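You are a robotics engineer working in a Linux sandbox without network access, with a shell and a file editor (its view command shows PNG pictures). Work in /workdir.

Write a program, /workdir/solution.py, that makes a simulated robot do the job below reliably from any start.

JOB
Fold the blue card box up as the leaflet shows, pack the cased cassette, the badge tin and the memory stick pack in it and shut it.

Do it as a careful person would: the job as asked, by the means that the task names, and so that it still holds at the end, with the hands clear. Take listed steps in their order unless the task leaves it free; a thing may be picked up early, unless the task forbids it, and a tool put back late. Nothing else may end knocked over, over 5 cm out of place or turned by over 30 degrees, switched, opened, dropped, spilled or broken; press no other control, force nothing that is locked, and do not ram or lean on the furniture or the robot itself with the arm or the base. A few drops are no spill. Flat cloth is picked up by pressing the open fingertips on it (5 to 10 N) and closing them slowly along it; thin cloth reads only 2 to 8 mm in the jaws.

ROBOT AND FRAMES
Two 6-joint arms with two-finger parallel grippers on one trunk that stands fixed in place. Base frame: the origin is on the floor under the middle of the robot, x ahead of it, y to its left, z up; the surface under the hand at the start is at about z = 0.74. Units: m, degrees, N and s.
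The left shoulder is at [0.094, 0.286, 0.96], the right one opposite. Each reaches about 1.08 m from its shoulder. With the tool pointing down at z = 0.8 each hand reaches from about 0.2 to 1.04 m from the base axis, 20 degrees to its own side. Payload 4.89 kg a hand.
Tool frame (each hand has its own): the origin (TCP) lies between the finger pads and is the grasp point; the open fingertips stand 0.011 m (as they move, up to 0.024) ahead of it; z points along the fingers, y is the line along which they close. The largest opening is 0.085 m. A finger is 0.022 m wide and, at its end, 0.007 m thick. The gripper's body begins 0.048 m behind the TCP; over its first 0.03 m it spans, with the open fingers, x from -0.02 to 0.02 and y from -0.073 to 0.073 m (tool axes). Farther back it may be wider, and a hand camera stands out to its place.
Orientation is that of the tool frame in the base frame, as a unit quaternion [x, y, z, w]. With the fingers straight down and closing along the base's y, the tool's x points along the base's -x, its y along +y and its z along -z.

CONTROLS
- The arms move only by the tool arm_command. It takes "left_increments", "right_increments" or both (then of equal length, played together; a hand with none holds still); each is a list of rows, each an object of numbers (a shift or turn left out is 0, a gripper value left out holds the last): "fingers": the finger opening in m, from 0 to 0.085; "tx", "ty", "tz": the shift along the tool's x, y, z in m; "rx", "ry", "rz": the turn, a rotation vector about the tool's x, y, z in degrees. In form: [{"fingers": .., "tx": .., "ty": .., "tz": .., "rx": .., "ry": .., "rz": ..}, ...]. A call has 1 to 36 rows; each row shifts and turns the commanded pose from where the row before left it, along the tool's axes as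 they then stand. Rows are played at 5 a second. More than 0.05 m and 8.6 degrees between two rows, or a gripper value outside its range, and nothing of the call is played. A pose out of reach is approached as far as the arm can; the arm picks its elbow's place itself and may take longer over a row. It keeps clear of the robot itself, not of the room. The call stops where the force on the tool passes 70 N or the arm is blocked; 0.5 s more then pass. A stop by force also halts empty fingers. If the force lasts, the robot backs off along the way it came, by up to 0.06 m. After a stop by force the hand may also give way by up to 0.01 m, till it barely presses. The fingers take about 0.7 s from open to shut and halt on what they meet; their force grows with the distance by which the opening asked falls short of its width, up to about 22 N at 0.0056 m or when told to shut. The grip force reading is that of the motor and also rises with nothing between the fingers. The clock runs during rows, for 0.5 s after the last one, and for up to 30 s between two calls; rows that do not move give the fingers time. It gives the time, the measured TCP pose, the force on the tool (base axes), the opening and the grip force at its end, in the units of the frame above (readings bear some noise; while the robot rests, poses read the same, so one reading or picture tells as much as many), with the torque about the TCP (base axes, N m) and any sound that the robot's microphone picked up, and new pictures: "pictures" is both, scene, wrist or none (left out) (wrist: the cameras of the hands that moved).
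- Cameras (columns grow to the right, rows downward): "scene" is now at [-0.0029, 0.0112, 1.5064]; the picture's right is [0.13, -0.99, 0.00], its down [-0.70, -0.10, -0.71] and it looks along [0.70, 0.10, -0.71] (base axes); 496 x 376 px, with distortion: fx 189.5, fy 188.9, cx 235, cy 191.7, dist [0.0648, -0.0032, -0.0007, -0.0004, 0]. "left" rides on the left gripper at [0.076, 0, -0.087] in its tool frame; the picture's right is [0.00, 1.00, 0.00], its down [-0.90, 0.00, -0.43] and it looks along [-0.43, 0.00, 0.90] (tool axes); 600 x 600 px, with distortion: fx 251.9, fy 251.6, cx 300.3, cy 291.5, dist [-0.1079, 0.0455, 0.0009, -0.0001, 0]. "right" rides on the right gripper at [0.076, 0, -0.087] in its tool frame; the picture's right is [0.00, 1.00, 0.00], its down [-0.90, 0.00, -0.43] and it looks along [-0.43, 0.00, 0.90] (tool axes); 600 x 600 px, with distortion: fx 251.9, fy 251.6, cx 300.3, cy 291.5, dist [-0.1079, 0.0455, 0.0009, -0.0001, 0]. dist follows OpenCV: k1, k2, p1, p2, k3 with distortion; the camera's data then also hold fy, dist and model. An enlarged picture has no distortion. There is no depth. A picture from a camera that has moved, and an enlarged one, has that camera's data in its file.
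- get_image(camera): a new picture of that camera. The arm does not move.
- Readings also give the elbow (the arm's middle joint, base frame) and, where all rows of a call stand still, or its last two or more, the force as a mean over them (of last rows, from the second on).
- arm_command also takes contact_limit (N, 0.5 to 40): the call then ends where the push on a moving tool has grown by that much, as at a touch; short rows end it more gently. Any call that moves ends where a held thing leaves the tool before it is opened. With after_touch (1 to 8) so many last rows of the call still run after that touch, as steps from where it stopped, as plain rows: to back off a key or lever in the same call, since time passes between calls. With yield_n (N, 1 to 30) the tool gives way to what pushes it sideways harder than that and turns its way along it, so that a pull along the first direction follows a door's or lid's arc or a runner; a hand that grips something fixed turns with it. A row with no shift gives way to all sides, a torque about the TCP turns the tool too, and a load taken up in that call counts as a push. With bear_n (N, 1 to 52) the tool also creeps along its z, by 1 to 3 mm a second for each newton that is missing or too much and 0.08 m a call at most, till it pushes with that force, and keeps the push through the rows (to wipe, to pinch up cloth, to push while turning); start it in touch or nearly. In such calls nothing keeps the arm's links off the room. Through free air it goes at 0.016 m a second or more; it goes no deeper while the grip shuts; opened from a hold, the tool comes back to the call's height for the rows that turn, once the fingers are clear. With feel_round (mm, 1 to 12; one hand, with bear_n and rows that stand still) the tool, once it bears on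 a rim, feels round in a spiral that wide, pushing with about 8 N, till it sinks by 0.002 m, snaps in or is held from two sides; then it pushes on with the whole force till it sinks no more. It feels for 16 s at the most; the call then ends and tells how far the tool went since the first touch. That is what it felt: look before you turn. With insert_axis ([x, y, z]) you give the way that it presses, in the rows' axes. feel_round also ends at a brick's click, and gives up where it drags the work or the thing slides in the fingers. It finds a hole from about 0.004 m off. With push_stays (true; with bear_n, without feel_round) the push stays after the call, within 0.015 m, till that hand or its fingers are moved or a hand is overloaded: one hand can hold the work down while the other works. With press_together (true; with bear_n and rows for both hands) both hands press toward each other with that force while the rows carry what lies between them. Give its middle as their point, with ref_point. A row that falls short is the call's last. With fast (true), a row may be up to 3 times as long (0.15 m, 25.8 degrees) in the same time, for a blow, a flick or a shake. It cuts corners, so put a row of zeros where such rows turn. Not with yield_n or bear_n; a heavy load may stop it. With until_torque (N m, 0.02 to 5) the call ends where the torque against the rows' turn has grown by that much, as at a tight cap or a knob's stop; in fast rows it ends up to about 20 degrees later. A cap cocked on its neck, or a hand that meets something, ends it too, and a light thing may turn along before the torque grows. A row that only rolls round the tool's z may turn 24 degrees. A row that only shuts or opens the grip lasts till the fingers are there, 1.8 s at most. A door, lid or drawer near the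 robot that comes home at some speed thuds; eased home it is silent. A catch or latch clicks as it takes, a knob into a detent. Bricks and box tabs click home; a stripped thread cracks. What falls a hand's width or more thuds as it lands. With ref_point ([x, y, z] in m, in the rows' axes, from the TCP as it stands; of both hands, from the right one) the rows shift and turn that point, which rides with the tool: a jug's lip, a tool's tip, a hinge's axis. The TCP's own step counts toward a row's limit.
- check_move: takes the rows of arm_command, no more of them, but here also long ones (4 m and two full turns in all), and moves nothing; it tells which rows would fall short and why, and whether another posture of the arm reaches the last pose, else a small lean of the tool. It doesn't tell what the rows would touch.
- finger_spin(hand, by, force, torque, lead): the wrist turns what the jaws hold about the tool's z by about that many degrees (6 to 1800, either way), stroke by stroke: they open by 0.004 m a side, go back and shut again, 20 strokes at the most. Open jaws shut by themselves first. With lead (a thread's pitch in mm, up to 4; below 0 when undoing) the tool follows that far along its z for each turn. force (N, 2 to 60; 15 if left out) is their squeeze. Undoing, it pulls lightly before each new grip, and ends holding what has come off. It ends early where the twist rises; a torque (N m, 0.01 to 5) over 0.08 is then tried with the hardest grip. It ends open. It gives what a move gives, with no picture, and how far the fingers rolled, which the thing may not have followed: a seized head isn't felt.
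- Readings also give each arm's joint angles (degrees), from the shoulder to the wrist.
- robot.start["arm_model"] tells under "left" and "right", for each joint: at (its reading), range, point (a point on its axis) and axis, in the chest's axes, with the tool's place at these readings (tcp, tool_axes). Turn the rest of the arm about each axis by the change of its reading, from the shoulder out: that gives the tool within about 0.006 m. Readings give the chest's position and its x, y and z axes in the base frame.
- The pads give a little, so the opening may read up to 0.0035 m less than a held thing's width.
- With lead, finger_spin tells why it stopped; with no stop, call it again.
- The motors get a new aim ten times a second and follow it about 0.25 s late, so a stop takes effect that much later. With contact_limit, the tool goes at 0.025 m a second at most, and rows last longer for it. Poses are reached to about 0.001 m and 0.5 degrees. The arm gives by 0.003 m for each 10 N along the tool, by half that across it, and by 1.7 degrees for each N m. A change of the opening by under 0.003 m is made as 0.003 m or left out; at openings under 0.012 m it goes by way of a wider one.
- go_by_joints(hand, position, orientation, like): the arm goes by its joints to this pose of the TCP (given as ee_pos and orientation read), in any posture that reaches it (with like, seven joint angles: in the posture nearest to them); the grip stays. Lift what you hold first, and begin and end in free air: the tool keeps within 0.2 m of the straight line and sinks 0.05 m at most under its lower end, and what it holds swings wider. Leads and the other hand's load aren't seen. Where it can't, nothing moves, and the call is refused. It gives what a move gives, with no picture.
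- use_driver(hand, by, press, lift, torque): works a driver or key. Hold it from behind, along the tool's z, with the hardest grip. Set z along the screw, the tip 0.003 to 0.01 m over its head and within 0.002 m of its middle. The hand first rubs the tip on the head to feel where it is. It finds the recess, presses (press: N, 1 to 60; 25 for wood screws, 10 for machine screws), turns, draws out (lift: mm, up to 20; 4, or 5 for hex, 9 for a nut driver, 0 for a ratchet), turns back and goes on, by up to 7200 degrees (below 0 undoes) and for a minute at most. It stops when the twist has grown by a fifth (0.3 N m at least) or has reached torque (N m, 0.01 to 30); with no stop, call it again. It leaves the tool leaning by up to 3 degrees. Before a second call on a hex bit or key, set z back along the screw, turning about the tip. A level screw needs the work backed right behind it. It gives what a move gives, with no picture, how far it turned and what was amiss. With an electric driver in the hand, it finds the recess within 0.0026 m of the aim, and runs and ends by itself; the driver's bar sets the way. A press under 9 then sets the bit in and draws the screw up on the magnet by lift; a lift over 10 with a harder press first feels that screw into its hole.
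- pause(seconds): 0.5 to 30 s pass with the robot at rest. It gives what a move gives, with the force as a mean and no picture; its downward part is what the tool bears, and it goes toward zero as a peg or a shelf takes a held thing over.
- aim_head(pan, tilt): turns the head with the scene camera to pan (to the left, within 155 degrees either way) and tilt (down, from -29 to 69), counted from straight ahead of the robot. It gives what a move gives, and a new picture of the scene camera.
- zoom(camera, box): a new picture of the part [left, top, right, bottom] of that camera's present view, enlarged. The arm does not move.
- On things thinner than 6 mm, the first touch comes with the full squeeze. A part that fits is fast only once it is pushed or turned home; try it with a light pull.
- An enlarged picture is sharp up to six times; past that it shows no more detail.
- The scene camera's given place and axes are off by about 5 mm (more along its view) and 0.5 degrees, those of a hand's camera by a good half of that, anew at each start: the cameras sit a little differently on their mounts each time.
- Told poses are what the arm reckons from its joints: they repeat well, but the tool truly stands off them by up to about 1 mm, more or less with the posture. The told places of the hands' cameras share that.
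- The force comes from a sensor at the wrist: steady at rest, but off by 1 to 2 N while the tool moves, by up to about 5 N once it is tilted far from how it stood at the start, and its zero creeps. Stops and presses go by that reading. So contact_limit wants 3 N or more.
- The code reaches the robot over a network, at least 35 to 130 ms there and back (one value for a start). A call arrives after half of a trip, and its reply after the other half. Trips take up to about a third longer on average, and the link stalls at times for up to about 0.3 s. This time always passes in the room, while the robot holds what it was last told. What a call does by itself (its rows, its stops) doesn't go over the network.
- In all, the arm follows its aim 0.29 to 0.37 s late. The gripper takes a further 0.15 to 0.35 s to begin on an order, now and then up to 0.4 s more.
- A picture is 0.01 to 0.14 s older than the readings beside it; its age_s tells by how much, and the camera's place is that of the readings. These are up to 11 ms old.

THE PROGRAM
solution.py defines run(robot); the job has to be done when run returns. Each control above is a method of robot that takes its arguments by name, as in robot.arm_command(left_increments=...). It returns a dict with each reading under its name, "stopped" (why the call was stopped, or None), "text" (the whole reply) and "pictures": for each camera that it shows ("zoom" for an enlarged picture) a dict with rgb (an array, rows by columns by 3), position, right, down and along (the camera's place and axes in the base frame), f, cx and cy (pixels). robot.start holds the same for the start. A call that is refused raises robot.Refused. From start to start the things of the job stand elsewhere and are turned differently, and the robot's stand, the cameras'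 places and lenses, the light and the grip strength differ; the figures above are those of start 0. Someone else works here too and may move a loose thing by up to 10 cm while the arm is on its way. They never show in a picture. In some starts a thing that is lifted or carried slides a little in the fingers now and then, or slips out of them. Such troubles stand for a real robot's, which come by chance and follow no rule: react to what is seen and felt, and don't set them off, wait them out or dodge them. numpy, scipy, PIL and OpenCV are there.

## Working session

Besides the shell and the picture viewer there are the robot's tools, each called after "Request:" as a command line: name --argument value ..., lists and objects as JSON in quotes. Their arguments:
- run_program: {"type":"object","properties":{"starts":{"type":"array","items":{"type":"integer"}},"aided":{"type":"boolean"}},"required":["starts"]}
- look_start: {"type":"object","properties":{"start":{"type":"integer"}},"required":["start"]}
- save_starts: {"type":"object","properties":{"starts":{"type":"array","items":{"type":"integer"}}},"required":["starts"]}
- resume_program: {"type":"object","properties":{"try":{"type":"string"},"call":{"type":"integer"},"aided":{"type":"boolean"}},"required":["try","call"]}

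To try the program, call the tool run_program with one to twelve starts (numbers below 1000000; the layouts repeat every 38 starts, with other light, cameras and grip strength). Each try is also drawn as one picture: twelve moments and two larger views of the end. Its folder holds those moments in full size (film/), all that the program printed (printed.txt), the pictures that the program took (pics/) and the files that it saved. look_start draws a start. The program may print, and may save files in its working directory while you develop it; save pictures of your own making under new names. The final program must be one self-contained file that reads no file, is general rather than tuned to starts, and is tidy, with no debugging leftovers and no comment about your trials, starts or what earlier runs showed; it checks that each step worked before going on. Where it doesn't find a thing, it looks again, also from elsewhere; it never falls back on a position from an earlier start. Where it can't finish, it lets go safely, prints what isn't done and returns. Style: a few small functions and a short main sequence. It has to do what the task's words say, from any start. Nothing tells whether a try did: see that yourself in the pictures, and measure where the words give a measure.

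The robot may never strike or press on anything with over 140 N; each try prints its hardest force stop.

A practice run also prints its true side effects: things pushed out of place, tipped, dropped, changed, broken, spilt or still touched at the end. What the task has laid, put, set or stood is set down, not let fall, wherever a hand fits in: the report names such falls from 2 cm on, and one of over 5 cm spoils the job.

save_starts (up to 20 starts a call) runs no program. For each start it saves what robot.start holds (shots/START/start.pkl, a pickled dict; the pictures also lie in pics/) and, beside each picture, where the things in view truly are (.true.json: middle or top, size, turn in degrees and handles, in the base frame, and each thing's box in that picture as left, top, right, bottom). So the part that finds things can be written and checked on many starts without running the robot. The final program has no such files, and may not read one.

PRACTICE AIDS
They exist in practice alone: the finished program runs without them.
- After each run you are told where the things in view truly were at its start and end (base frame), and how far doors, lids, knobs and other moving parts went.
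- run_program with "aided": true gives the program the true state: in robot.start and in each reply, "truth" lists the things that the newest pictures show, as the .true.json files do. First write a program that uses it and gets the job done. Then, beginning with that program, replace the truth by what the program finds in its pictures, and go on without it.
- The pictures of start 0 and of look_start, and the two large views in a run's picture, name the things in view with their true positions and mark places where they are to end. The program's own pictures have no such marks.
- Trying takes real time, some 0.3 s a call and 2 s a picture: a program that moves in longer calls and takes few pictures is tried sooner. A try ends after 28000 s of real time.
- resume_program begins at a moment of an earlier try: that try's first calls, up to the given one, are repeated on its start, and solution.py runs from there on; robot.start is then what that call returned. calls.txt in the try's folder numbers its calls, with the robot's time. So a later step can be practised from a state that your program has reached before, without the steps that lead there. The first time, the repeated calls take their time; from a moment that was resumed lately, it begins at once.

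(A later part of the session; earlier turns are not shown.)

```bash
cd /workdir; awk '$1>=249 && $1<=308' runs/042_start10/full.txt | grep -v "STOP\|lift\|step_aside" | cut -c1-120 | head -48; echo; awk '$1>=386 && $1<=400' runs/042_start8/full.txt | grep -v "STOP\|lift\|step_aside" | cut -c1-120
```

```text
249 stroke:969 L[-164,-1,90]F[-0,0,1]w0 R[31,-1,91]F[1,-0,0]w85 
250 press:141 L[-164,-0,90]F[-0,1,1]w0 R[32,-1,15]F[1,-0,0]w85 
251 push:136 L[-164,-1,90]F[-0,0,1]w0 R[32,-1,6]F[0,-7,28]w86 
252 push:136 L[-164,-1,91]F[0,0,1]w0 R[32,-1,6]F[0,-9,36]w86 
253 stroke:972 L[-164,-1,6]F[0,0,0]w0 R[32,-0,6]F[-0,-9,36]w86 
254 stroke:973 L[-163,-1,0]F[-0,0,0]w0 R[32,-0,6]F[0,-8,36]w86 
255 push:136 L[-151,-0,0]F[-16,-0,1]w0 R[32,0,6]F[2,-7,35]w86 
256 push:136 L[-151,-0,0]F[-18,0,1]w0 R[33,0,6]F[4,-6,35]w86 
257 push:136 L[-151,-0,0]F[-20,0,2]w0 R[33,0,6]F[5,-6,35]w86 
258 stroke:976 L[-128,-1,32]F[-0,-0,0]w0 R[33,1,6]F[5,-5,35]w86 
259 stroke:978 L[-161,-1,34]F[1,1,1]w0 R[33,1,6]F[5,-5,35]w86 
260 stroke:980 L[-158,-1,4]F[1,1,2]w0 R[33,1,6]F[5,-5,35]w86 
261 stroke:981 L[-77,-1,17]F[1,-0,1]w0 R[33,1,6]F[4,-5,35]w86 
263 stroke:984 L[-138,-1,87]F[0,0,1]w0 R[33,1,6]F[4,-4,34]w86 
264 stroke:985 L[-138,-0,87]F[1,0,1]w0 R[32,-1,12]F[1,-0,-0]w85 
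268 look 0.85 555.1,-117.5,-91.0 T(555,-118,-91,0) ls=-0/0 lfe=-1/0 lbe=-1/0
269 stroke:969 L[-163,-1,90]F[-0,0,1]w0 R[32,1,93]F[1,-0,-0]w85 
270 press:141 L[-163,-1,90]F[0,-0,1]w0 R[32,1,17]F[1,-0,0]w85 
271 push:136 L[-163,-1,90]F[0,-0,0]w0 R[32,2,6]F[0,-6,25]w86 
272 push:136 L[-164,-1,90]F[0,-0,1]w0 R[32,2,6]F[1,-9,36]w86 
273 push:136 L[-164,-1,91]F[1,-0,1]w0 R[32,2,6]F[0,-9,38]w86 
274 stroke:972 L[-164,-1,7]F[-0,-0,1]w0 R[32,2,6]F[-0,-9,38]w86 
275 stroke:973 L[-164,-1,0]F[1,0,1]w0 R[32,2,6]F[0,-9,38]w86 
276 push:136 L[-152,-1,0]F[-13,0,1]w0 R[32,2,6]F[1,-8,38]w86 
277 push:136 L[-151,-1,1]F[-18,2,2]w0 R[32,3,6]F[4,-7,38]w86 
278 push:136 L[-151,-1,1]F[-19,2,2]w0 R[33,3,6]F[4,-7,38]w86 
279 stroke:976 L[-128,-1,33]F[-1,0,0]w0 R[33,3,6]F[3,-6,38]w86 
280 stroke:978 L[-161,-1,34]F[1,0,1]w0 R[33,3,6]F[4,-6,38]w86 
281 stroke:980 L[-157,-1,5]F[0,0,1]w0 R[33,3,6]F[4,-6,38]w86 
282 stroke:981 L[-78,-2,18]F[-0,0,1]w0 R[33,3,6]F[3,-5,37]w86 
284 stroke:984 L[-138,-2,88]F[1,0,0]w0 R[33,3,6]F[3,-4,37]w86 
285 stroke:985 L[-137,-1,88]F[1,1,1]w0 R[32,2,13]F[1,-0,-0]w85 
289 look 0.85 556.1,-118.8,-91.0 T(556,-119,-91,0) ls=0/0 lfe=-1/0 lbe=-0/0
290 stroke:969 L[-163,-0,89]F[0,0,1]w0 R[31,1,90]F[1,-0,-0]w85 
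291 press:141 L[-163,-1,89]F[1,-0,-0]w0 R[32,0,14]F[0,-1,0]w85 
292 push:136 L[-163,-1,90]F[0,-0,0]w0 R[32,1,6]F[0,-8,31]w86 
293 push:136 L[-163,-1,90]F[1,-0,0]w0 R[32,1,6]F[-0,-9,36]w86 
294 stroke:972 L[-163,-1,5]F[0,-0,1]w0 R[32,1,6]F[0,-9,36]w86 
295 stroke:973 L[-163,-1,-0]F[-1,-0,3]w0 R[32,1,6]F[0,-9,35]w86 
296 push:136 L[-151,-1,0]F[-17,-1,6]w0 R[32,1,6]F[2,-7,35]w86 
297 push:136 L[-151,-1,-0]F[-20,1,6]w0 R[33,2,6]F[3,-7,35]w86 
298 push:136 L[-151,-1,-0]F[-20,0,6]w0 R[33,2,6]F[4,-7,35]w86 
299 push:136 L[-151,-1,-0]F[-20,0,6]w0 R[33,2,6]F[4,-7,35]w86 
300 push:136 L[-150,-1,-0]F[-22,0,6]w0 R[34,2,6]F[6,-6,35]w86 
301 stroke:976 L[-131,-0,37]F[-15,-2,13]w0 R[34,2,6]F[6,-5,34]w86 
302 stroke:978 L[-160,-1,33]F[0,0,0]w0 R[34,2,6]F[6,-6,35]w86 
303 stroke:980 L[-157,-1,4]F[1,1,1]w0 R[34,2,6]F[6,-5,34]w86 
304 stroke:981 L[-78,-1,22]F[-6,0,13]w0 R[34,2,6]F[5,-5,34]w86 

386 stroke:969 L[-163,0,91]F[1,0,0]w0 R[33,-1,90]F[-0,-0,0]w85 
387 press:141 L[-163,-0,91]F[0,0,1]w0 R[32,0,15]F[-1,0,1]w85 
388 push:136 L[-163,-1,91]F[0,-0,0]w0 R[32,-0,7]F[-3,-7,31]w86 
389 push:136 L[-163,-1,91]F[0,-0,1]w0 R[32,0,7]F[-3,-9,38]w86 
390 stroke:972 L[-163,-0,7]F[1,0,1]w0 R[32,0,7]F[-3,-9,38]w86 
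391 stroke:973 L[-163,0,0]F[0,0,1]w0 R[32,0,7]F[-3,-8,38]w86 
392 push:136 L[-151,0,0]F[-14,-0,3]w0 R[33,1,7]F[-1,-7,38]w86 
393 push:136 L[-151,1,0]F[-18,1,3]w0 R[34,1,7]F[2,-6,37]w86 
394 push:136 L[-151,1,0]F[-18,1,3]w0 R[34,1,7]F[2,-6,37]w86 
395 push:136 L[-150,1,0]F[-20,1,3]w0 R[35,2,7]F[4,-6,37]w86 
396 stroke:976 L[-129,1,34]F[-7,1,3]w0 R[35,2,7]F[4,-5,37]w86 
397 stroke:978 L[-160,0,34]F[1,0,0]w0 R[35,2,7]F[4,-5,37]w86 
398 stroke:980 L[-157,0,5]F[1,1,1]w0 R[35,2,7]F[4,-6,37]w86 
399 stroke:981 L[-78,1,22]F[-5,-1,11]w0 R[35,2,7]F[4,-4,36]w86 
```

```bash
cd /workdir; cat dev/f2.py; echo ------; cat dev/e13.py; echo ------; sed -n '/^def face/,$p' dev/f1.py | head -5; grep -n "^def \|^class " dev/f1.py dev/lib0.py
```

```text
def tipd(w): return (24-56.9+np.sqrt(57.15**2-(w/2-5.5)**2))/1000
def slide(g,h,s,c,yaw,v=0):
    R=g.tool(0); mv=lambda w,**k:g.move(**{h:w},**k)
    mv(g.tip(s*101,v,100,R,0.04)); mv(g.tip(s*101,v,14,R,0.04)); mv([g.tip(s*99,v,14,R,0.02),g.tip(s*96.5,v,14,R,0.0),g.tip(s*96.5,v,14,R,0.0)]); g.st('pinch')
    g.frame(c,yaw); R=g.tool(0)
    mv(g.tip(s*96.5,v,14,R),step=0.015,turn=5); g.st('slid')
    mv([g.tip(s*96.5,v,14,R,0.045)]*2); mv(g.tip(s*96.5,v,110,R)); g.snap('slid',w=60); refit(g)

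def poke(g,u,v,z,lam,c,spin=-90):
    """closed fingers leaning lam toward -v, with the tip's corner c (+1 far, -1 near) at (u,v,z)"""
    R=g.tool(spin,lam,270)
    return g.tip(u,v-6.5*c*cosd(lam),z-6.5*c*sind(lam),R,0.0)


def ramp(hinge,L,a,lam,d):
    return (hinge-L*cosd(a)-1.5*sind(a)+d*sind(lam),1.5+L*sind(a)-1.5*cosd(a)-d*cosd(lam),lam,1)
def face(hinge,r,a,lam):
    return (hinge-r*cosd(a)-1.5*sind(a),1.5+r*sind(a)-1.5*cosd(a),lam,1)
def precrease(g,u=-40):
    RH=g.tool(180)
    J=lambda *a:poke(g,u,*a)
    S=lambda t:g.both(t,w=50,at=(0,-80,20))
    g.move(left=J(-195,110,35,1),right=g.tip(40,-116,90,RH,0.0))
    g.move(left=J(-195,-35,35,1),right=g.tip(40,-116,10,RH))
    g.move(left=J(-158,-35,35,1),right=g.tip(40,-116,-14,RH),step=0.004); g.st('hold')
    g.move(left=[J(*ramp(-128.3,46,a,35-a/4,26-a/5)) for a in range(0,61,10)],step=0.004); S(60)
    g.move(left=[J(*face(-128.3,33,a,20)) for a in (70,80,90,94)],step=0.004); hold(g,3); S(94)
    g.move(left=[J(*face(-128.3,33,a,20)) for a in (80,60)]+[J(*ramp(-128.3,46,35,20,20))],step=0.01); S('back'); refit(g)
    RH=g.tool(90,22,60)
    g.move(right=[g.tip(40,-116,70,g.tool(180)),g.tip(10,-20,70,RH),g.tip(10,-20,10,RH)]); g.move(right=g.tip(10,-20,-8,RH),step=0.003)
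    g.move(left=[J(*ramp(-128.3,46,a,15,16)) for a in (45,55,65,75)]+[J(*face(-128.3,r,a,15)) for a,r in ((85,30),(95,28),(105,27),(120,27),(130,28),(140,29),(150,30),(160,30))],step=0.004); hold(g,6); S(160)
    g.move(left=[J(*face(-128.3,30,a,15)) for a in (140,120,100,80)]+[J(-175,30,20,1)],step=0.01); S('rest')
    g.move(right=g.tip(10,-20,90,RH),step=0.02)
def front_up(g,u=0):
    RH=g.tool(90,22,60)
    J=lambda *a:poke(g,u,*a)
    S=lambda t:g.both(t,w=50,at=(0,-80,20))
    g.move(left=J(-150,30,35,1),right=g.tip(20,55,90,RH,0.0))
    g.move(left=J(-140,-13,35,1),right=g.tip(20,55,10,RH))
    g.move(right=g.tip(20,55,-10,RH),step=0.003); g.st('hold')
    g.move(left=[J(*ramp(-76.5,52,a,35-a/5,18)) for a in range(0,61,10)],step=0.004); S(60)
    g.move(left=[J(*face(-76.5,35,a,20)) for a in (70,80,90,93)],step=0.004); hold(g,5); S(90)
    g.move(left=[J(*face(-76.5,35,a,20)) for a in (80,65,50,40)]+[J(-130,30,20,1),J(-130,110,0,1)],step=0.01); S('rest')
def jaws(g,u,v,z,w,lam=0):
    """open jaws, the near pad's tip at (v,z)"""
    return g.tip(u,v+w/2*cosd(lam),z+w/2*sind(lam),g.tool(-90,lam,270),w/1000,tipd(w))
def tuck(g,u=-15):
    S=lambda t:g.both(t,w=50,at=(0,-80,20))
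    J=lambda *a:jaws(g,u,*a)
    g.move(left=J(-125,90,80,25)); g.move(left=J(-120,25,80,25),step=0.02); g.move(left=J(-100,25,80,25),step=0.005)
    g.move(left=J(-77.5,36,70,25),step=0.005); S('upright')
    g.move(left=[J(-77.5,38,55,25),J(-77.5,38,44,25)],step=0.003); S('ready')
    def at(b):
        lam=np.interp(b,[-75,-20],[0,25]); hv,hz=np.interp(b,[-90,-50],[-70.5,-75]),np.interp(b,[-90,-50],[49,52.5])
        v,z=hv+37*cosd(b)-1.5*sind(b),hz+37*sind(b)+1.5*cosd(b); w=(v+77.5)/cosd(lam)
        return J(-77.5,z-w*sind(lam),w,lam)
    b0=0
    for b in (-20,-40,-60,-70,-80):
        g.move(left=[at(x) for x in np.arange(b0,b-1,-5)]+[at(b)]*2,step=0.003,turn=3); S(b); b0=b
    g.move(left=[at(-90)[:2]+(0.0,)]*4,step=0.002); S('shut')
    g.move(left=[J(-85,12,30)]*3); S('open')
------
def run(robot):
    g=Dev(robot); g.frame((0.574,-0.114),-90); g.cmd['right']=g.tip(20,55,-10,g.tool(90,22,60))[:2]; refit(g)
    S=lambda t:g.both(t,w=50,at=(0,-80,20))
    p,R=g.cmd['left']
    RP=g.tool(90,30,0)
    P=lambda z:g.tip(65,-73,z+5.5,RP)
    g.move(right=g.tip(20,55,30,g.tool(90,22,60)),step=0.01)
    g.move(right=[g.tip(60,40,90,RP),P(70)]); S('over')
    for z in (52,48,44,40,36,32):
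        g.move(right=P(z),step=0.002); S(z)
    hold(g,2)
    g.move(left=[(None,None,0.035)]*4); S('open')
    g.move(left=(p+Z*0.1,R));g.move(right=P(100),step=0.01); g.move(left=g.tip(-200,-70,150,R)); S('clear')
------
dev/f1.py:4:def refit(g):
dev/f1.py:10:def hold(g,t):
dev/f1.py:12:def drag(g,c,yaw,at=(0,30)):
dev/f1.py:18:def fold_side(g,s,over=139,wait=30):
dev/f1.py:44:def fold_ears(g,s,over=160,wait=5):
dev/lib0.py:5:def rv(axis, deg):
dev/lib0.py:9:class Rig:
dev/lib0.py:62:def proj(c,P):
dev/lib0.py:70:class Dev(Rig):
dev/lib0.py:105:def quiet(fn):
```

```bash
cd /workdir; cat dev/f3.py; echo ------; cat dev/f4.py; echo ------; cat dev/f5.py; sed -n 70,104p dev/lib0.py; sed -n 1,12p dev/f1.py
```

```text
def tilted(g,a,u,v,z,lam,f=None):
    dv,dz=v-76.5,z-1.5
    return g.tip(u,76.5+dv*cosd(a)+dz*sind(a),1.5-dv*sind(a)+dz*cosd(a),g.tool(0,lam-a,270),f)
def back_up(g,c):
    S=lambda t:g.both(t,w=70,at=(0,60,40))
    J=lambda a,z=20,f=None:tilted(g,a,96.5,-10,z,35,f)
    g.move(right=J(0,110,0.04)); g.move(right=J(0,20)); g.move(right=[J(0,20,0.0)]*3); g.st('pinch')
    g.frame(c,-90)
    g.move(right=J(0),step=0.015); S('slid')
    RH=g.tool(-90,30,125)
    g.move(left=[g.tip(-100,0,140,g.tool(-90),0.0),g.tip(-10,112,90,RH,0.0)]); g.move(left=g.tip(-10,112,12,RH)); g.move(left=g.tip(-10,112,-4,RH),step=0.003); g.st('hold')
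    for a0,a1 in ((0,30),(30,60),(60,85),(85,92)):
        g.move(right=[J(a) for a in np.linspace(a0,a1,7)[1:]]); S(a1)
    hold(g,10); S('held')
    g.move(right=[J(a) for a in np.linspace(92,56,7)[1:]]); S('back')
    g.move(right=[J(56,20,0.04)]*3); g.move(right=J(56,100)); S('free')
    g.move(left=g.tip(-10,112,12,RH),step=0.005); g.move(left=g.tip(-60,160,120,RH)); S('clear')
def fold_flap(g,W,az,hinge,L,back,F=21,over=151,wait=12,hl=20,press=-12,r=28):
    """hinge: (u,v) middle of the hinge; az: direction in which the flap points"""
    H='left' if W=='right' else 'right'
    mv=lambda w=None,h=None,**k:g.move(**{W:w,H:h},**k)
    d=np.array([cosd(az),sind(az)]); hinge=np.array(hinge,float)
    T=lambda x,z,R,f=None,dd=TIP:g.tip(*(hinge+d*x),z,R,f,dd)
    RH=g.tool(az-90,hl,az+180); RW=g.tool(az+90)
    if az==90: RW=g.tool(180)
    mv(T(L+21,90,RW,0),T(-back,90,RH,0.085,OPEN))
    mv(T(L+21,4,RW,0),T(-back,10,RH,0.085,OPEN))
    mv(T(L+21,0,RW),T(-back,press,RH,0.085,OPEN),step=0.003); g.st('hold')
    x=L+10-F/2.7
    mv(T(x,0,RW),step=0.003)
    f=(g.B.T@g.force(W))[:2]@d; x+=(f-F)/2.7
    mv(T(x,0,RW),step=0.003); g.st('push %d'%F)
    e=(g.where(W)[:2]-hinge)@d; pre=e-x
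    mv([T(e-L+(L-pre)*cosd(a),(L-pre)*sind(a),RW) for a in range(3,58,3)]); g.both('lifted',w=50,at=(*hinge,10))
    mv([T(e-L+(L+3)*cosd(50),L*sind(50),RW),T(L+18,L*0.73,RW)],step=0.005)
    hu=e-10.3-L; print('hinge offset',hu)
    R2=g.tool(az+90,15,az)
    corner=lambda x,z:T(x+10.6,z-2.8,R2)
    mv([corner(L+5,6)],step=0.01)
    path=[corner(hu+L*cosd(a)+1.5*sind(a)-(L-r)*sind(15),1.5+L*sind(a)-1.5*cosd(a)-(L-r)*cosd(15)) for a in range(22,76,6)]
    arc=lambda a:corner(hu+r*cosd(a)+1.5*sind(a),1.5+r*sind(a)-1.5*cosd(a))
    mv(path+[arc(a) for a in np.linspace(78,over,10)]); g.both('over',w=50,at=(*hinge,10))
    hold(g,wait)
    mv([arc(a) for a in np.linspace(over,70,8)])
    mv(corner(30,90)); mv(None,T(-back,10,RH,0.085,OPEN),step=0.005); mv(None,T(-back,90,RH,0.085,OPEN))
    g.both('free',w=50,at=(*hinge,10))
def lidfit(g):
    t=g.T['blue card box lid']; b=g.T['blue card box']; g.frame(t['centre'],b['yaw']); g.o-=g.B@[0,0.194,0]
def tip_back(g,c,a0=42):
    S=lambda t:g.both(t,w=70,at=(0,60,60))
    J=lambda a,z=20,f=None:tilted(g,a,96.5,-10,z,20,f)
    g.move(left=g.tip(-180,60,200,g.tool(-90),0.0),right=g.tip(140,200,200,g.tool(90)))
    g.move(right=J(a0,110,0.04)); g.move(right=J(a0,20)); g.move(right=[J(a0,20,0.0)]*3); g.st('pinch')
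    g.move(right=[J(a) for a in np.linspace(a0,0,9)[1:]]); S('down')
    g.frame(c,-90)
    g.move(right=J(0),step=0.015)
    g.move(right=[J(0,20,0.04)]*3); g.move(right=J(0,130)); S('free')
def close_lid(g,b0=45):
    S=lambda t:g.both(t,w=70,at=(0,30,60))
    RH=g.tool(0,35,270)
    H=lambda d:g.tip(-50,-78-d*sind(35),48+d*cosd(35),RH,0.0)
    R=g.tool(180,15,90)
    K=lambda v,z:g.tip(25,v+10.6,z-2.8,R,0.0)
    g.move(left=H(60),right=g.tip(140,150,260,g.tool(90,15,90),0.0)); g.move(left=H(6),right=K(76.5+189*cosd(b0)+35,260)); g.move(left=H(-4),step=0.003)
    g.move(right=K(76.5+189*cosd(b0)+30,189*sind(b0)-35)); S('ready')
    g.move(right=[K(76.5+189*cosd(a)+1.5-6,1.5+189*sind(a)-23) for a in np.linspace(b0-5,90,12)],step=0.01); S('upright')
    arc=lambda a:K(76.5+120*cosd(a)+1.5*sind(a),47.3+120*sind(a)-1.5*cosd(a))
    a0=100
    for a1 in (130,155,165,172,178,181,184):
        g.move(right=[arc(a) for a in np.arange(a0,a1,3)]+[arc(a1)],step=0.006); S(a1); a0=a1
    hold(g,10); S('held')
    g.move(right=[arc(a) for a in (180,175,170)]+[K(-40,130)],step=0.005); S('free')
    g.move(left=H(80)); hold(g,10); S('end')
------
def lid_axes(bw,lid):
    t=bw+lid
    return np.array([0,76.5+45.8*cosd(bw),1.5+45.8*sind(bw)]),np.array([0,cosd(t),sind(t)]),np.array([0,sind(t),-cosd(t)])
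def straddle(g,s,bw,lid,uB,w=36,r=105,deep=0):
    R=g.tool(-40*s,36,90-59*s); Q=g.B.T@R
    Hh,es,n=lid_axes(bw,lid); k=-s*np.sign(Q[0,1]); d=tipd(w)*1000
    C=lambda k:np.array([[x,k*y,d] for x in (-10.3,10.3) for y in (w/2,w/2+7)])@Q.T
    p=np.linalg.solve([n,s*X,es],[1.5-deep+n@Hh-(C(k)@n).min(),uB-(C(-k)@X*s).min(),r+es@Hh-es@Q[:,2]*d])
    return (g.P(*p),R,w/1000)
def lid_up(g,b0=40,to=48):
    S=lambda t:g.both(t,w=70,at=(0,30,60))
    RH=g.tool(0,35,270)
    H=lambda d:g.tip(-20,-78-d*sind(35),48+d*cosd(35),RH,0.0)
    R=g.tool(0,15,90)
    K=lambda v,z:g.tip(20,v+10.6,z-2.8,R,0.0)
    g.move(left=H(60),right=g.tip(100,50,240,R,0.0)); g.move(left=H(6),right=K(76.5+189*cosd(b0)+35,240)); g.move(left=H(-4),step=0.003)
    g.move(right=K(76.5+189*cosd(b0)+30,189*sind(b0)-35)); S('ready')
    g.move(right=[K(76.5+189*cosd(a)+1.5-6,1.5+189*sind(a)-23) for a in np.linspace(b0-5,90,12)],step=0.01); S('upright')
    arc=lambda a:K(76.5+120*cosd(a)+1.5*sind(a),47.3+120*sind(a)-1.5*cosd(a))
    g.move(right=[arc(a) for a in np.arange(100,90+to+1,4)],step=0.006); hold(g,3); S('creased')
    g.move(right=[arc(a) for a in np.arange(90+to,59,-6)],step=0.01)
    g.move(right=K(150,240),left=H(80)); S('free')
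def shut(g):
    S=lambda t:g.both(t,w=70,at=(0,30,60))
    def go(L,**k): g.move(left=[straddle(g,-1,*a[:3],**dict(a[3:])) for a in L],right=[straddle(g,1,*a[:3],**dict(a[3:])) for a in L],**k)
    up=lambda w:(w[0]+Z*0.1,)+w[1:]
    g.move(left=g.tip(-170,0,240,straddle(g,-1,45,15,125)[1]))
    g.move(left=up(straddle(g,-1,45,15,122)),right=up(straddle(g,1,45,15,122)))
    go([(45,15,122)]); S('behind')
    go([(b,15+(b-45)/4.5,122-(b-45)/6) for b in range(50,91,5)],step=0.01); S('fwd')
    go([(90,25,91.5)],step=0.004); S('wings')
    go([(90,l,91.5) for l in range(28,53,3)],step=0.004); S('in')
    go([(90,55,95),(90,62,106),(90,70,106)],step=0.004); S(70)
    for l in (80,88,92,94):
        go([(90,l,106)],step=0.004); S(l)
    hold(g,6)
    go([(90,88,106),(90,45,112)],step=0.005); S('off')
    g.move(left=g.tip(-200,0,200,g.cmd['left'][1]),right=g.tip(200,0,200,g.cmd['right'][1]))
    for t in (5,25,30): hold(g,t); S(t)
def lid_up(g,b0=40,to=40):
    S=lambda t:g.both(t,w=70,at=(0,30,60))
    RH=g.tool(0,35,270)
    H=lambda d:g.tip(-20,-78-d*sind(35),48+d*cosd(35),RH,0.0)
    R=g.tool(0,5,90)
    K=lambda v,z,u=58:g.tip(u,v+10.6,z-1,R,0.0)
    v,z=76.5+189*cosd(b0)+20,189*sind(b0)-32
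    g.move(left=H(60),right=K(100,190,165)); g.move(left=H(6),right=K(v,z,165)); g.move(left=H(-4),step=0.003)
    g.move(right=K(v,z)); S('ready')
    g.move(right=[K(76.5+189*cosd(a)+1.5-2,1.5+189*sind(a)-23) for a in np.linspace(b0-5,90,12)],step=0.01); S('upright')
    arc=lambda a:K(76.5+120*cosd(a)+1.5*sind(a),47.3+120*sind(a)-1.5*cosd(a))
    g.move(right=[arc(a) for a in np.arange(94,90+to+1,4)],step=0.006); hold(g,3); S('creased')
    g.move(right=[arc(a) for a in np.linspace(90+to,90+30,3)],step=0.006)
def shut(g):
    S=lambda t:g.both(t,w=70,at=(0,30,60))
    V=lambda s,l,uB,deep=0:straddle(g,s,90,l,uB,deep=deep)
    def go(L,**k): g.move(left=[V(-1,*a) for a in L],right=[V(1,*a) for a in L],**k)
    p,R=g.cmd['left']; g.move(left=(p-R[:,2]*0.04,R),step=0.01); S('let go')
    g.move(left=[g.tip(-170,-90,130,g.tool(20,30,180),0.036),V(-1,30,150,-40)]); g.move(left=V(-1,30,112,-20)); g.move(left=V(-1,30,112),step=0.004); S('left V')
    p,R=g.cmd['right']; g.move(right=(p+g.B@lid_axes(90,30)[2]*0.03,R),step=0.01); S('right off')
    g.move(right=V(1,30,130,-40)); g.move(right=V(1,30,112,-20)); g.move(right=V(1,30,112),step=0.004); S('right V')
    go([(30,91.5)],step=0.004); S('wings')
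    go([(l,91.5) for l in range(33,53,3)],step=0.004); S('in')
    go([(55,95),(62,106),(70,106)],step=0.004); S(70)
    for l in (80,88,92,94):
        go([(l,106)],step=0.004); S(l)
    hold(g,6)
    go([(88,106),(45,112)],step=0.005); S('off')
    g.move(left=g.tip(-200,0,200,g.cmd['left'][1]),right=g.tip(200,0,200,g.cmd['right'][1]))
    for t in (5,25,30): hold(g,t); S(t)
def straddle(g,s,lid,out,up=0,bw=90,w=56,r=100,lam=18,rho=30):
    Hh,es,n=lid_axes(bw,lid); m=s*X*sind(lam)+n*cosd(lam)
    z=-(m*cosd(rho)+es*sind(rho)); x=es*cosd(rho)-m*sind(rho); c=-s*X*cosd(lam)+n*sind(lam); d=tipd(w)*1000
    A=z*d+c*w/2+x*10.3
    p=np.linalg.solve([n,c,es],[n@(Hh-A)+1.5,c@(Hh+s*X*94.5+n*0.5)+w/2,es@(Hh-z*d)+r])+s*X*out+n*up
    return (g.P(*p),g.B@np.column_stack([x,np.cross(z,x),z]),w/1000)
def shut(g):
    S=lambda t:g.both(t,w=70,at=(0,30,60))
    V=lambda s,*a:straddle(g,s,*a)
    def go(L,**k): return g.move(left=[V(-1,*a) for a in L],right=[V(1,*a) for a in L],**k)['stopped']
    p,R=g.cmd['left']; g.move(left=(p-R[:,2]*0.04,R),step=0.01)
    g.move(left=[g.tip(-170,-90,130,g.tool(0,25,180),0.056),V(-1,30,70,30)]); g.move(left=V(-1,30,26,15)); g.move(left=V(-1,30,26),step=0.004); S('left V')
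    p,R=g.cmd['right']; g.move(right=(p+g.B@lid_axes(90,30)[2]*0.03,R),step=0.01)
    g.move(right=V(1,30,40,30)); g.move(right=V(1,30,26,15)); g.move(right=V(1,30,26),step=0.004); S('right V')
    go([(30,0)],step=0.004); S('wings')
    go([(30,-5)],step=0.002); S('wings')
    if go([(l,-5) for l in range(33,55,3)],step=0.004,contact_limit=12): return S('jam')
    S('in')
    go([(56,5),(60,16),(70,16)],step=0.004); S(70)
    for l in (80,88,92,94):
        if go([(l,16)],step=0.004,contact_limit=12): S('jam'); break
        S(l)
    hold(g,6)
    go([(l-5,16),(80,16,50)],step=0.005); S('off')
    g.move(left=g.tip(-200,0,200,g.cmd['left'][1]),right=g.tip(200,0,200,g.cmd['right'][1]))
    for t in (5,25,30): hold(g,t); S(t)
------
def item(g,name):
    g.snap('look',w=90,at=(-200,80,0)); t=g.T[name]; return np.array(t['centre']),t['yaw']
def near(yaw,ref,per=180): return ref+(yaw-ref+per/2)%per-per/2
def pack_cassette(g,tau=58,ue=76,v=6,deep=16):
    S=lambda t:(g.both(t,w=50,at=(0,0,20)),print('    ',[(k,g.T['cased cassette'].get(k)) for k in ('centre','yaw','tilt')] if 'cased cassette' in g.T else None))
    c,yaw=item(g,'cased cassette'); R=rv(Z,near(yaw,0))@DOWN
    P=lambda z:np.array([c[0],c[1],0.74+z/1000+TIP])
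    g.move(left=(P(150),R,0.05),right=g.tip(220,0,200,g.tool(0))); g.move(left=(P(70-deep),R),step=0.02); g.move(left=[(None,None,0.0)]*3); g.st('grip')
    g.move(left=(P(150),R),step=0.02,carry=True)
    R=g.tool(0,tau,180); L=70-deep
    E=lambda z,f=None,du=0:g.tip(ue+du+8.5*cosd(tau),v,3+z+8.5*sind(tau),R,f,TIP+L/1000)
    g.move(left=[g.tip(-100,v,150,g.tool(0,20,180)),E(80)],step=0.03,carry=True); S('above')
    g.move(left=E(12),step=0.01,carry=True); g.move(left=E(0.5),step=0.003,carry=True); S('down')
    for w,z in ((30,0.5),(45,0.5),(60,1),(72,2),(85,4)):
        g.move(left=[E(z,w/1000)]*2); S(w)
    g.move(left=E(4,None,-7),step=0.003); S('back')
    g.move(left=E(90,None,-7),step=0.015); S('up')
def pack_flat(g,name,u,v,spin,size,opening):
    c,yaw=item(g,name); R=rv(Z,near(yaw,0) if 'tin' not in name else 0)@DOWN
    d=tipd(size)
    P=lambda z:np.array([c[0],c[1],0.74+z/1000+d])
    g.move(left=(P(130),R,(size+25)/1000)); g.move(left=(P(3),R),step=0.02); g.move(left=[(None,None,0.0)]*3); g.st('grip')
    g.move(left=(P(85),R),step=0.02,carry=True)
    R=g.tool(spin)
    g.move(left=g.tip(u,v,85,R,None,d),carry=True); g.move(left=g.tip(u,v,16,R,None,d),step=0.015,carry=True); g.move(left=g.tip(u,v,6.5,R,None,d),step=0.003,carry=True); g.st('down')
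    g.move(left=[(None,None,(size+opening)/1000)]*3); g.st('open'); g.move(left=g.tip(u,v,130,R,None,d),step=0.02); g.both('up',w=50)
class Dev(Rig):
    def __init__(s,robot):
        Rig.__init__(s,robot); s.scene=robot.get_image(camera='scene')['pictures']['scene']; s.o=None
        s.true(robot.start)
    def true(s,r,tag=''):
        T={t['name']:t for t in r.get('truth',[])}; s.T=T
        b=T.get('blue card box')
        if b and s.o is None: s.frame(b['centre'],b['yaw'])
        print(tag,'|','%d,%d,%d,%d'%(b['centre'][0]*1000,b['centre'][1]*1000,b['yaw'],b['tilt']) if b else None,' '.join('%s=%d'%(SHORT(n),t['now']) for n,t in sorted(T.items()) if n.startswith('blue card box') and abs(t.get('now',0))>0.9))
        return T
    def frame(s,c,yaw):
        s.o=np.array([c[0],c[1],0.74]); s.B=rv(Z,yaw)
    def snap(s,tag='',w=45,at=(0,0,20)):
        u,v=proj(s.scene,s.P(*at))
        r=s.robot.zoom(camera='scene',box=[int(u-w),int(v-w*.76),int(u+w),int(v+w*.76)])
        return s.true(r,tag)
    def P(s,u,v,h): return s.o+s.B@np.array([u,v,h])/1000
    def tool(s,spin=0,lean=0,toward=0):
        """spin: turn about vertical (0: camera on the -v side); lean: hand's back leans toward azimuth 'toward' (0=+u)"""
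        ax=rv(Z,toward)@Y
        return s.B@rv(ax,lean)@rv(Z,spin+90)@DOWN
    def tip(s,u,v,h,R,f=None,d=TIP): return (s.P(u,v,h)-R[:,2]*d,R,f)
    def where(s,h,d=TIP):
        p,R=s.meas(h); return s.B.T@(p+R[:,2]*d-s.o)*1000
    def st(s,tag=''):
        f=lambda v:','.join('%.0f'%x for x in v)
        print(tag,*['%s[%s]F[%s]w%.0f g%.0f'%(h[0].upper(),f(s.where(h,TIP-0.013*(s.last[h+'_width']>0.08))),f(s.B.T@s.force(h)),s.last[h+'_width']*1000,s.last[h+'_gripper_force']) for h in ('left','right')],*['%s: %s'%kv for kv in s.last.items() if 'sound' in kv[0] or 'hear' in kv[0]],*[l for l in s.last['text'].split('\n') if 'sound' in l or 'hear' in l or 'click' in l])
    def both(s,tag,**k):
        import sys,io
        o=sys.stdout; sys.stdout=b=io.StringIO(); s.st(tag); s.snap('',**k); sys.stdout=o; print(b.getvalue().replace('\n',' '))
    def bear(s,h,n,rows=5):
        s.last=s.robot.arm_command(bear_n=n,push_stays=True,pictures='none',**{h+'_increments':[{}]*rows}); s.cmd[h]=s.meas(h); s.st('bear')
    def ang(s,name):
        t=s.T.get('blue card box '+name); return t['now'] if t else None

cosd=lambda a:np.cos(np.radians(a)); sind=lambda a:np.sin(np.radians(a))
HAND={1:'right',-1:'left'}
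OPEN=0.011
def refit(g):
    b=g.T['blue card box']; yaw=b['yaw']
    P={n[14:]:np.array(t['pivot']) for n,t in g.T.items() if n.startswith('blue card box ') and 'pivot' in t}
    if 'left side' in P and 'right side' in P:
        d=P['right side']-P['left side']; yaw=(yaw+np.degrees(np.arctan2(d[1],d[0])))/2
    g.frame(b['centre'],yaw)
def hold(g,t):
    while t>0: g.last=g.robot.pause(seconds=min(t,30)); t-=30
def drag(g,c,yaw,at=(0,30)):
```

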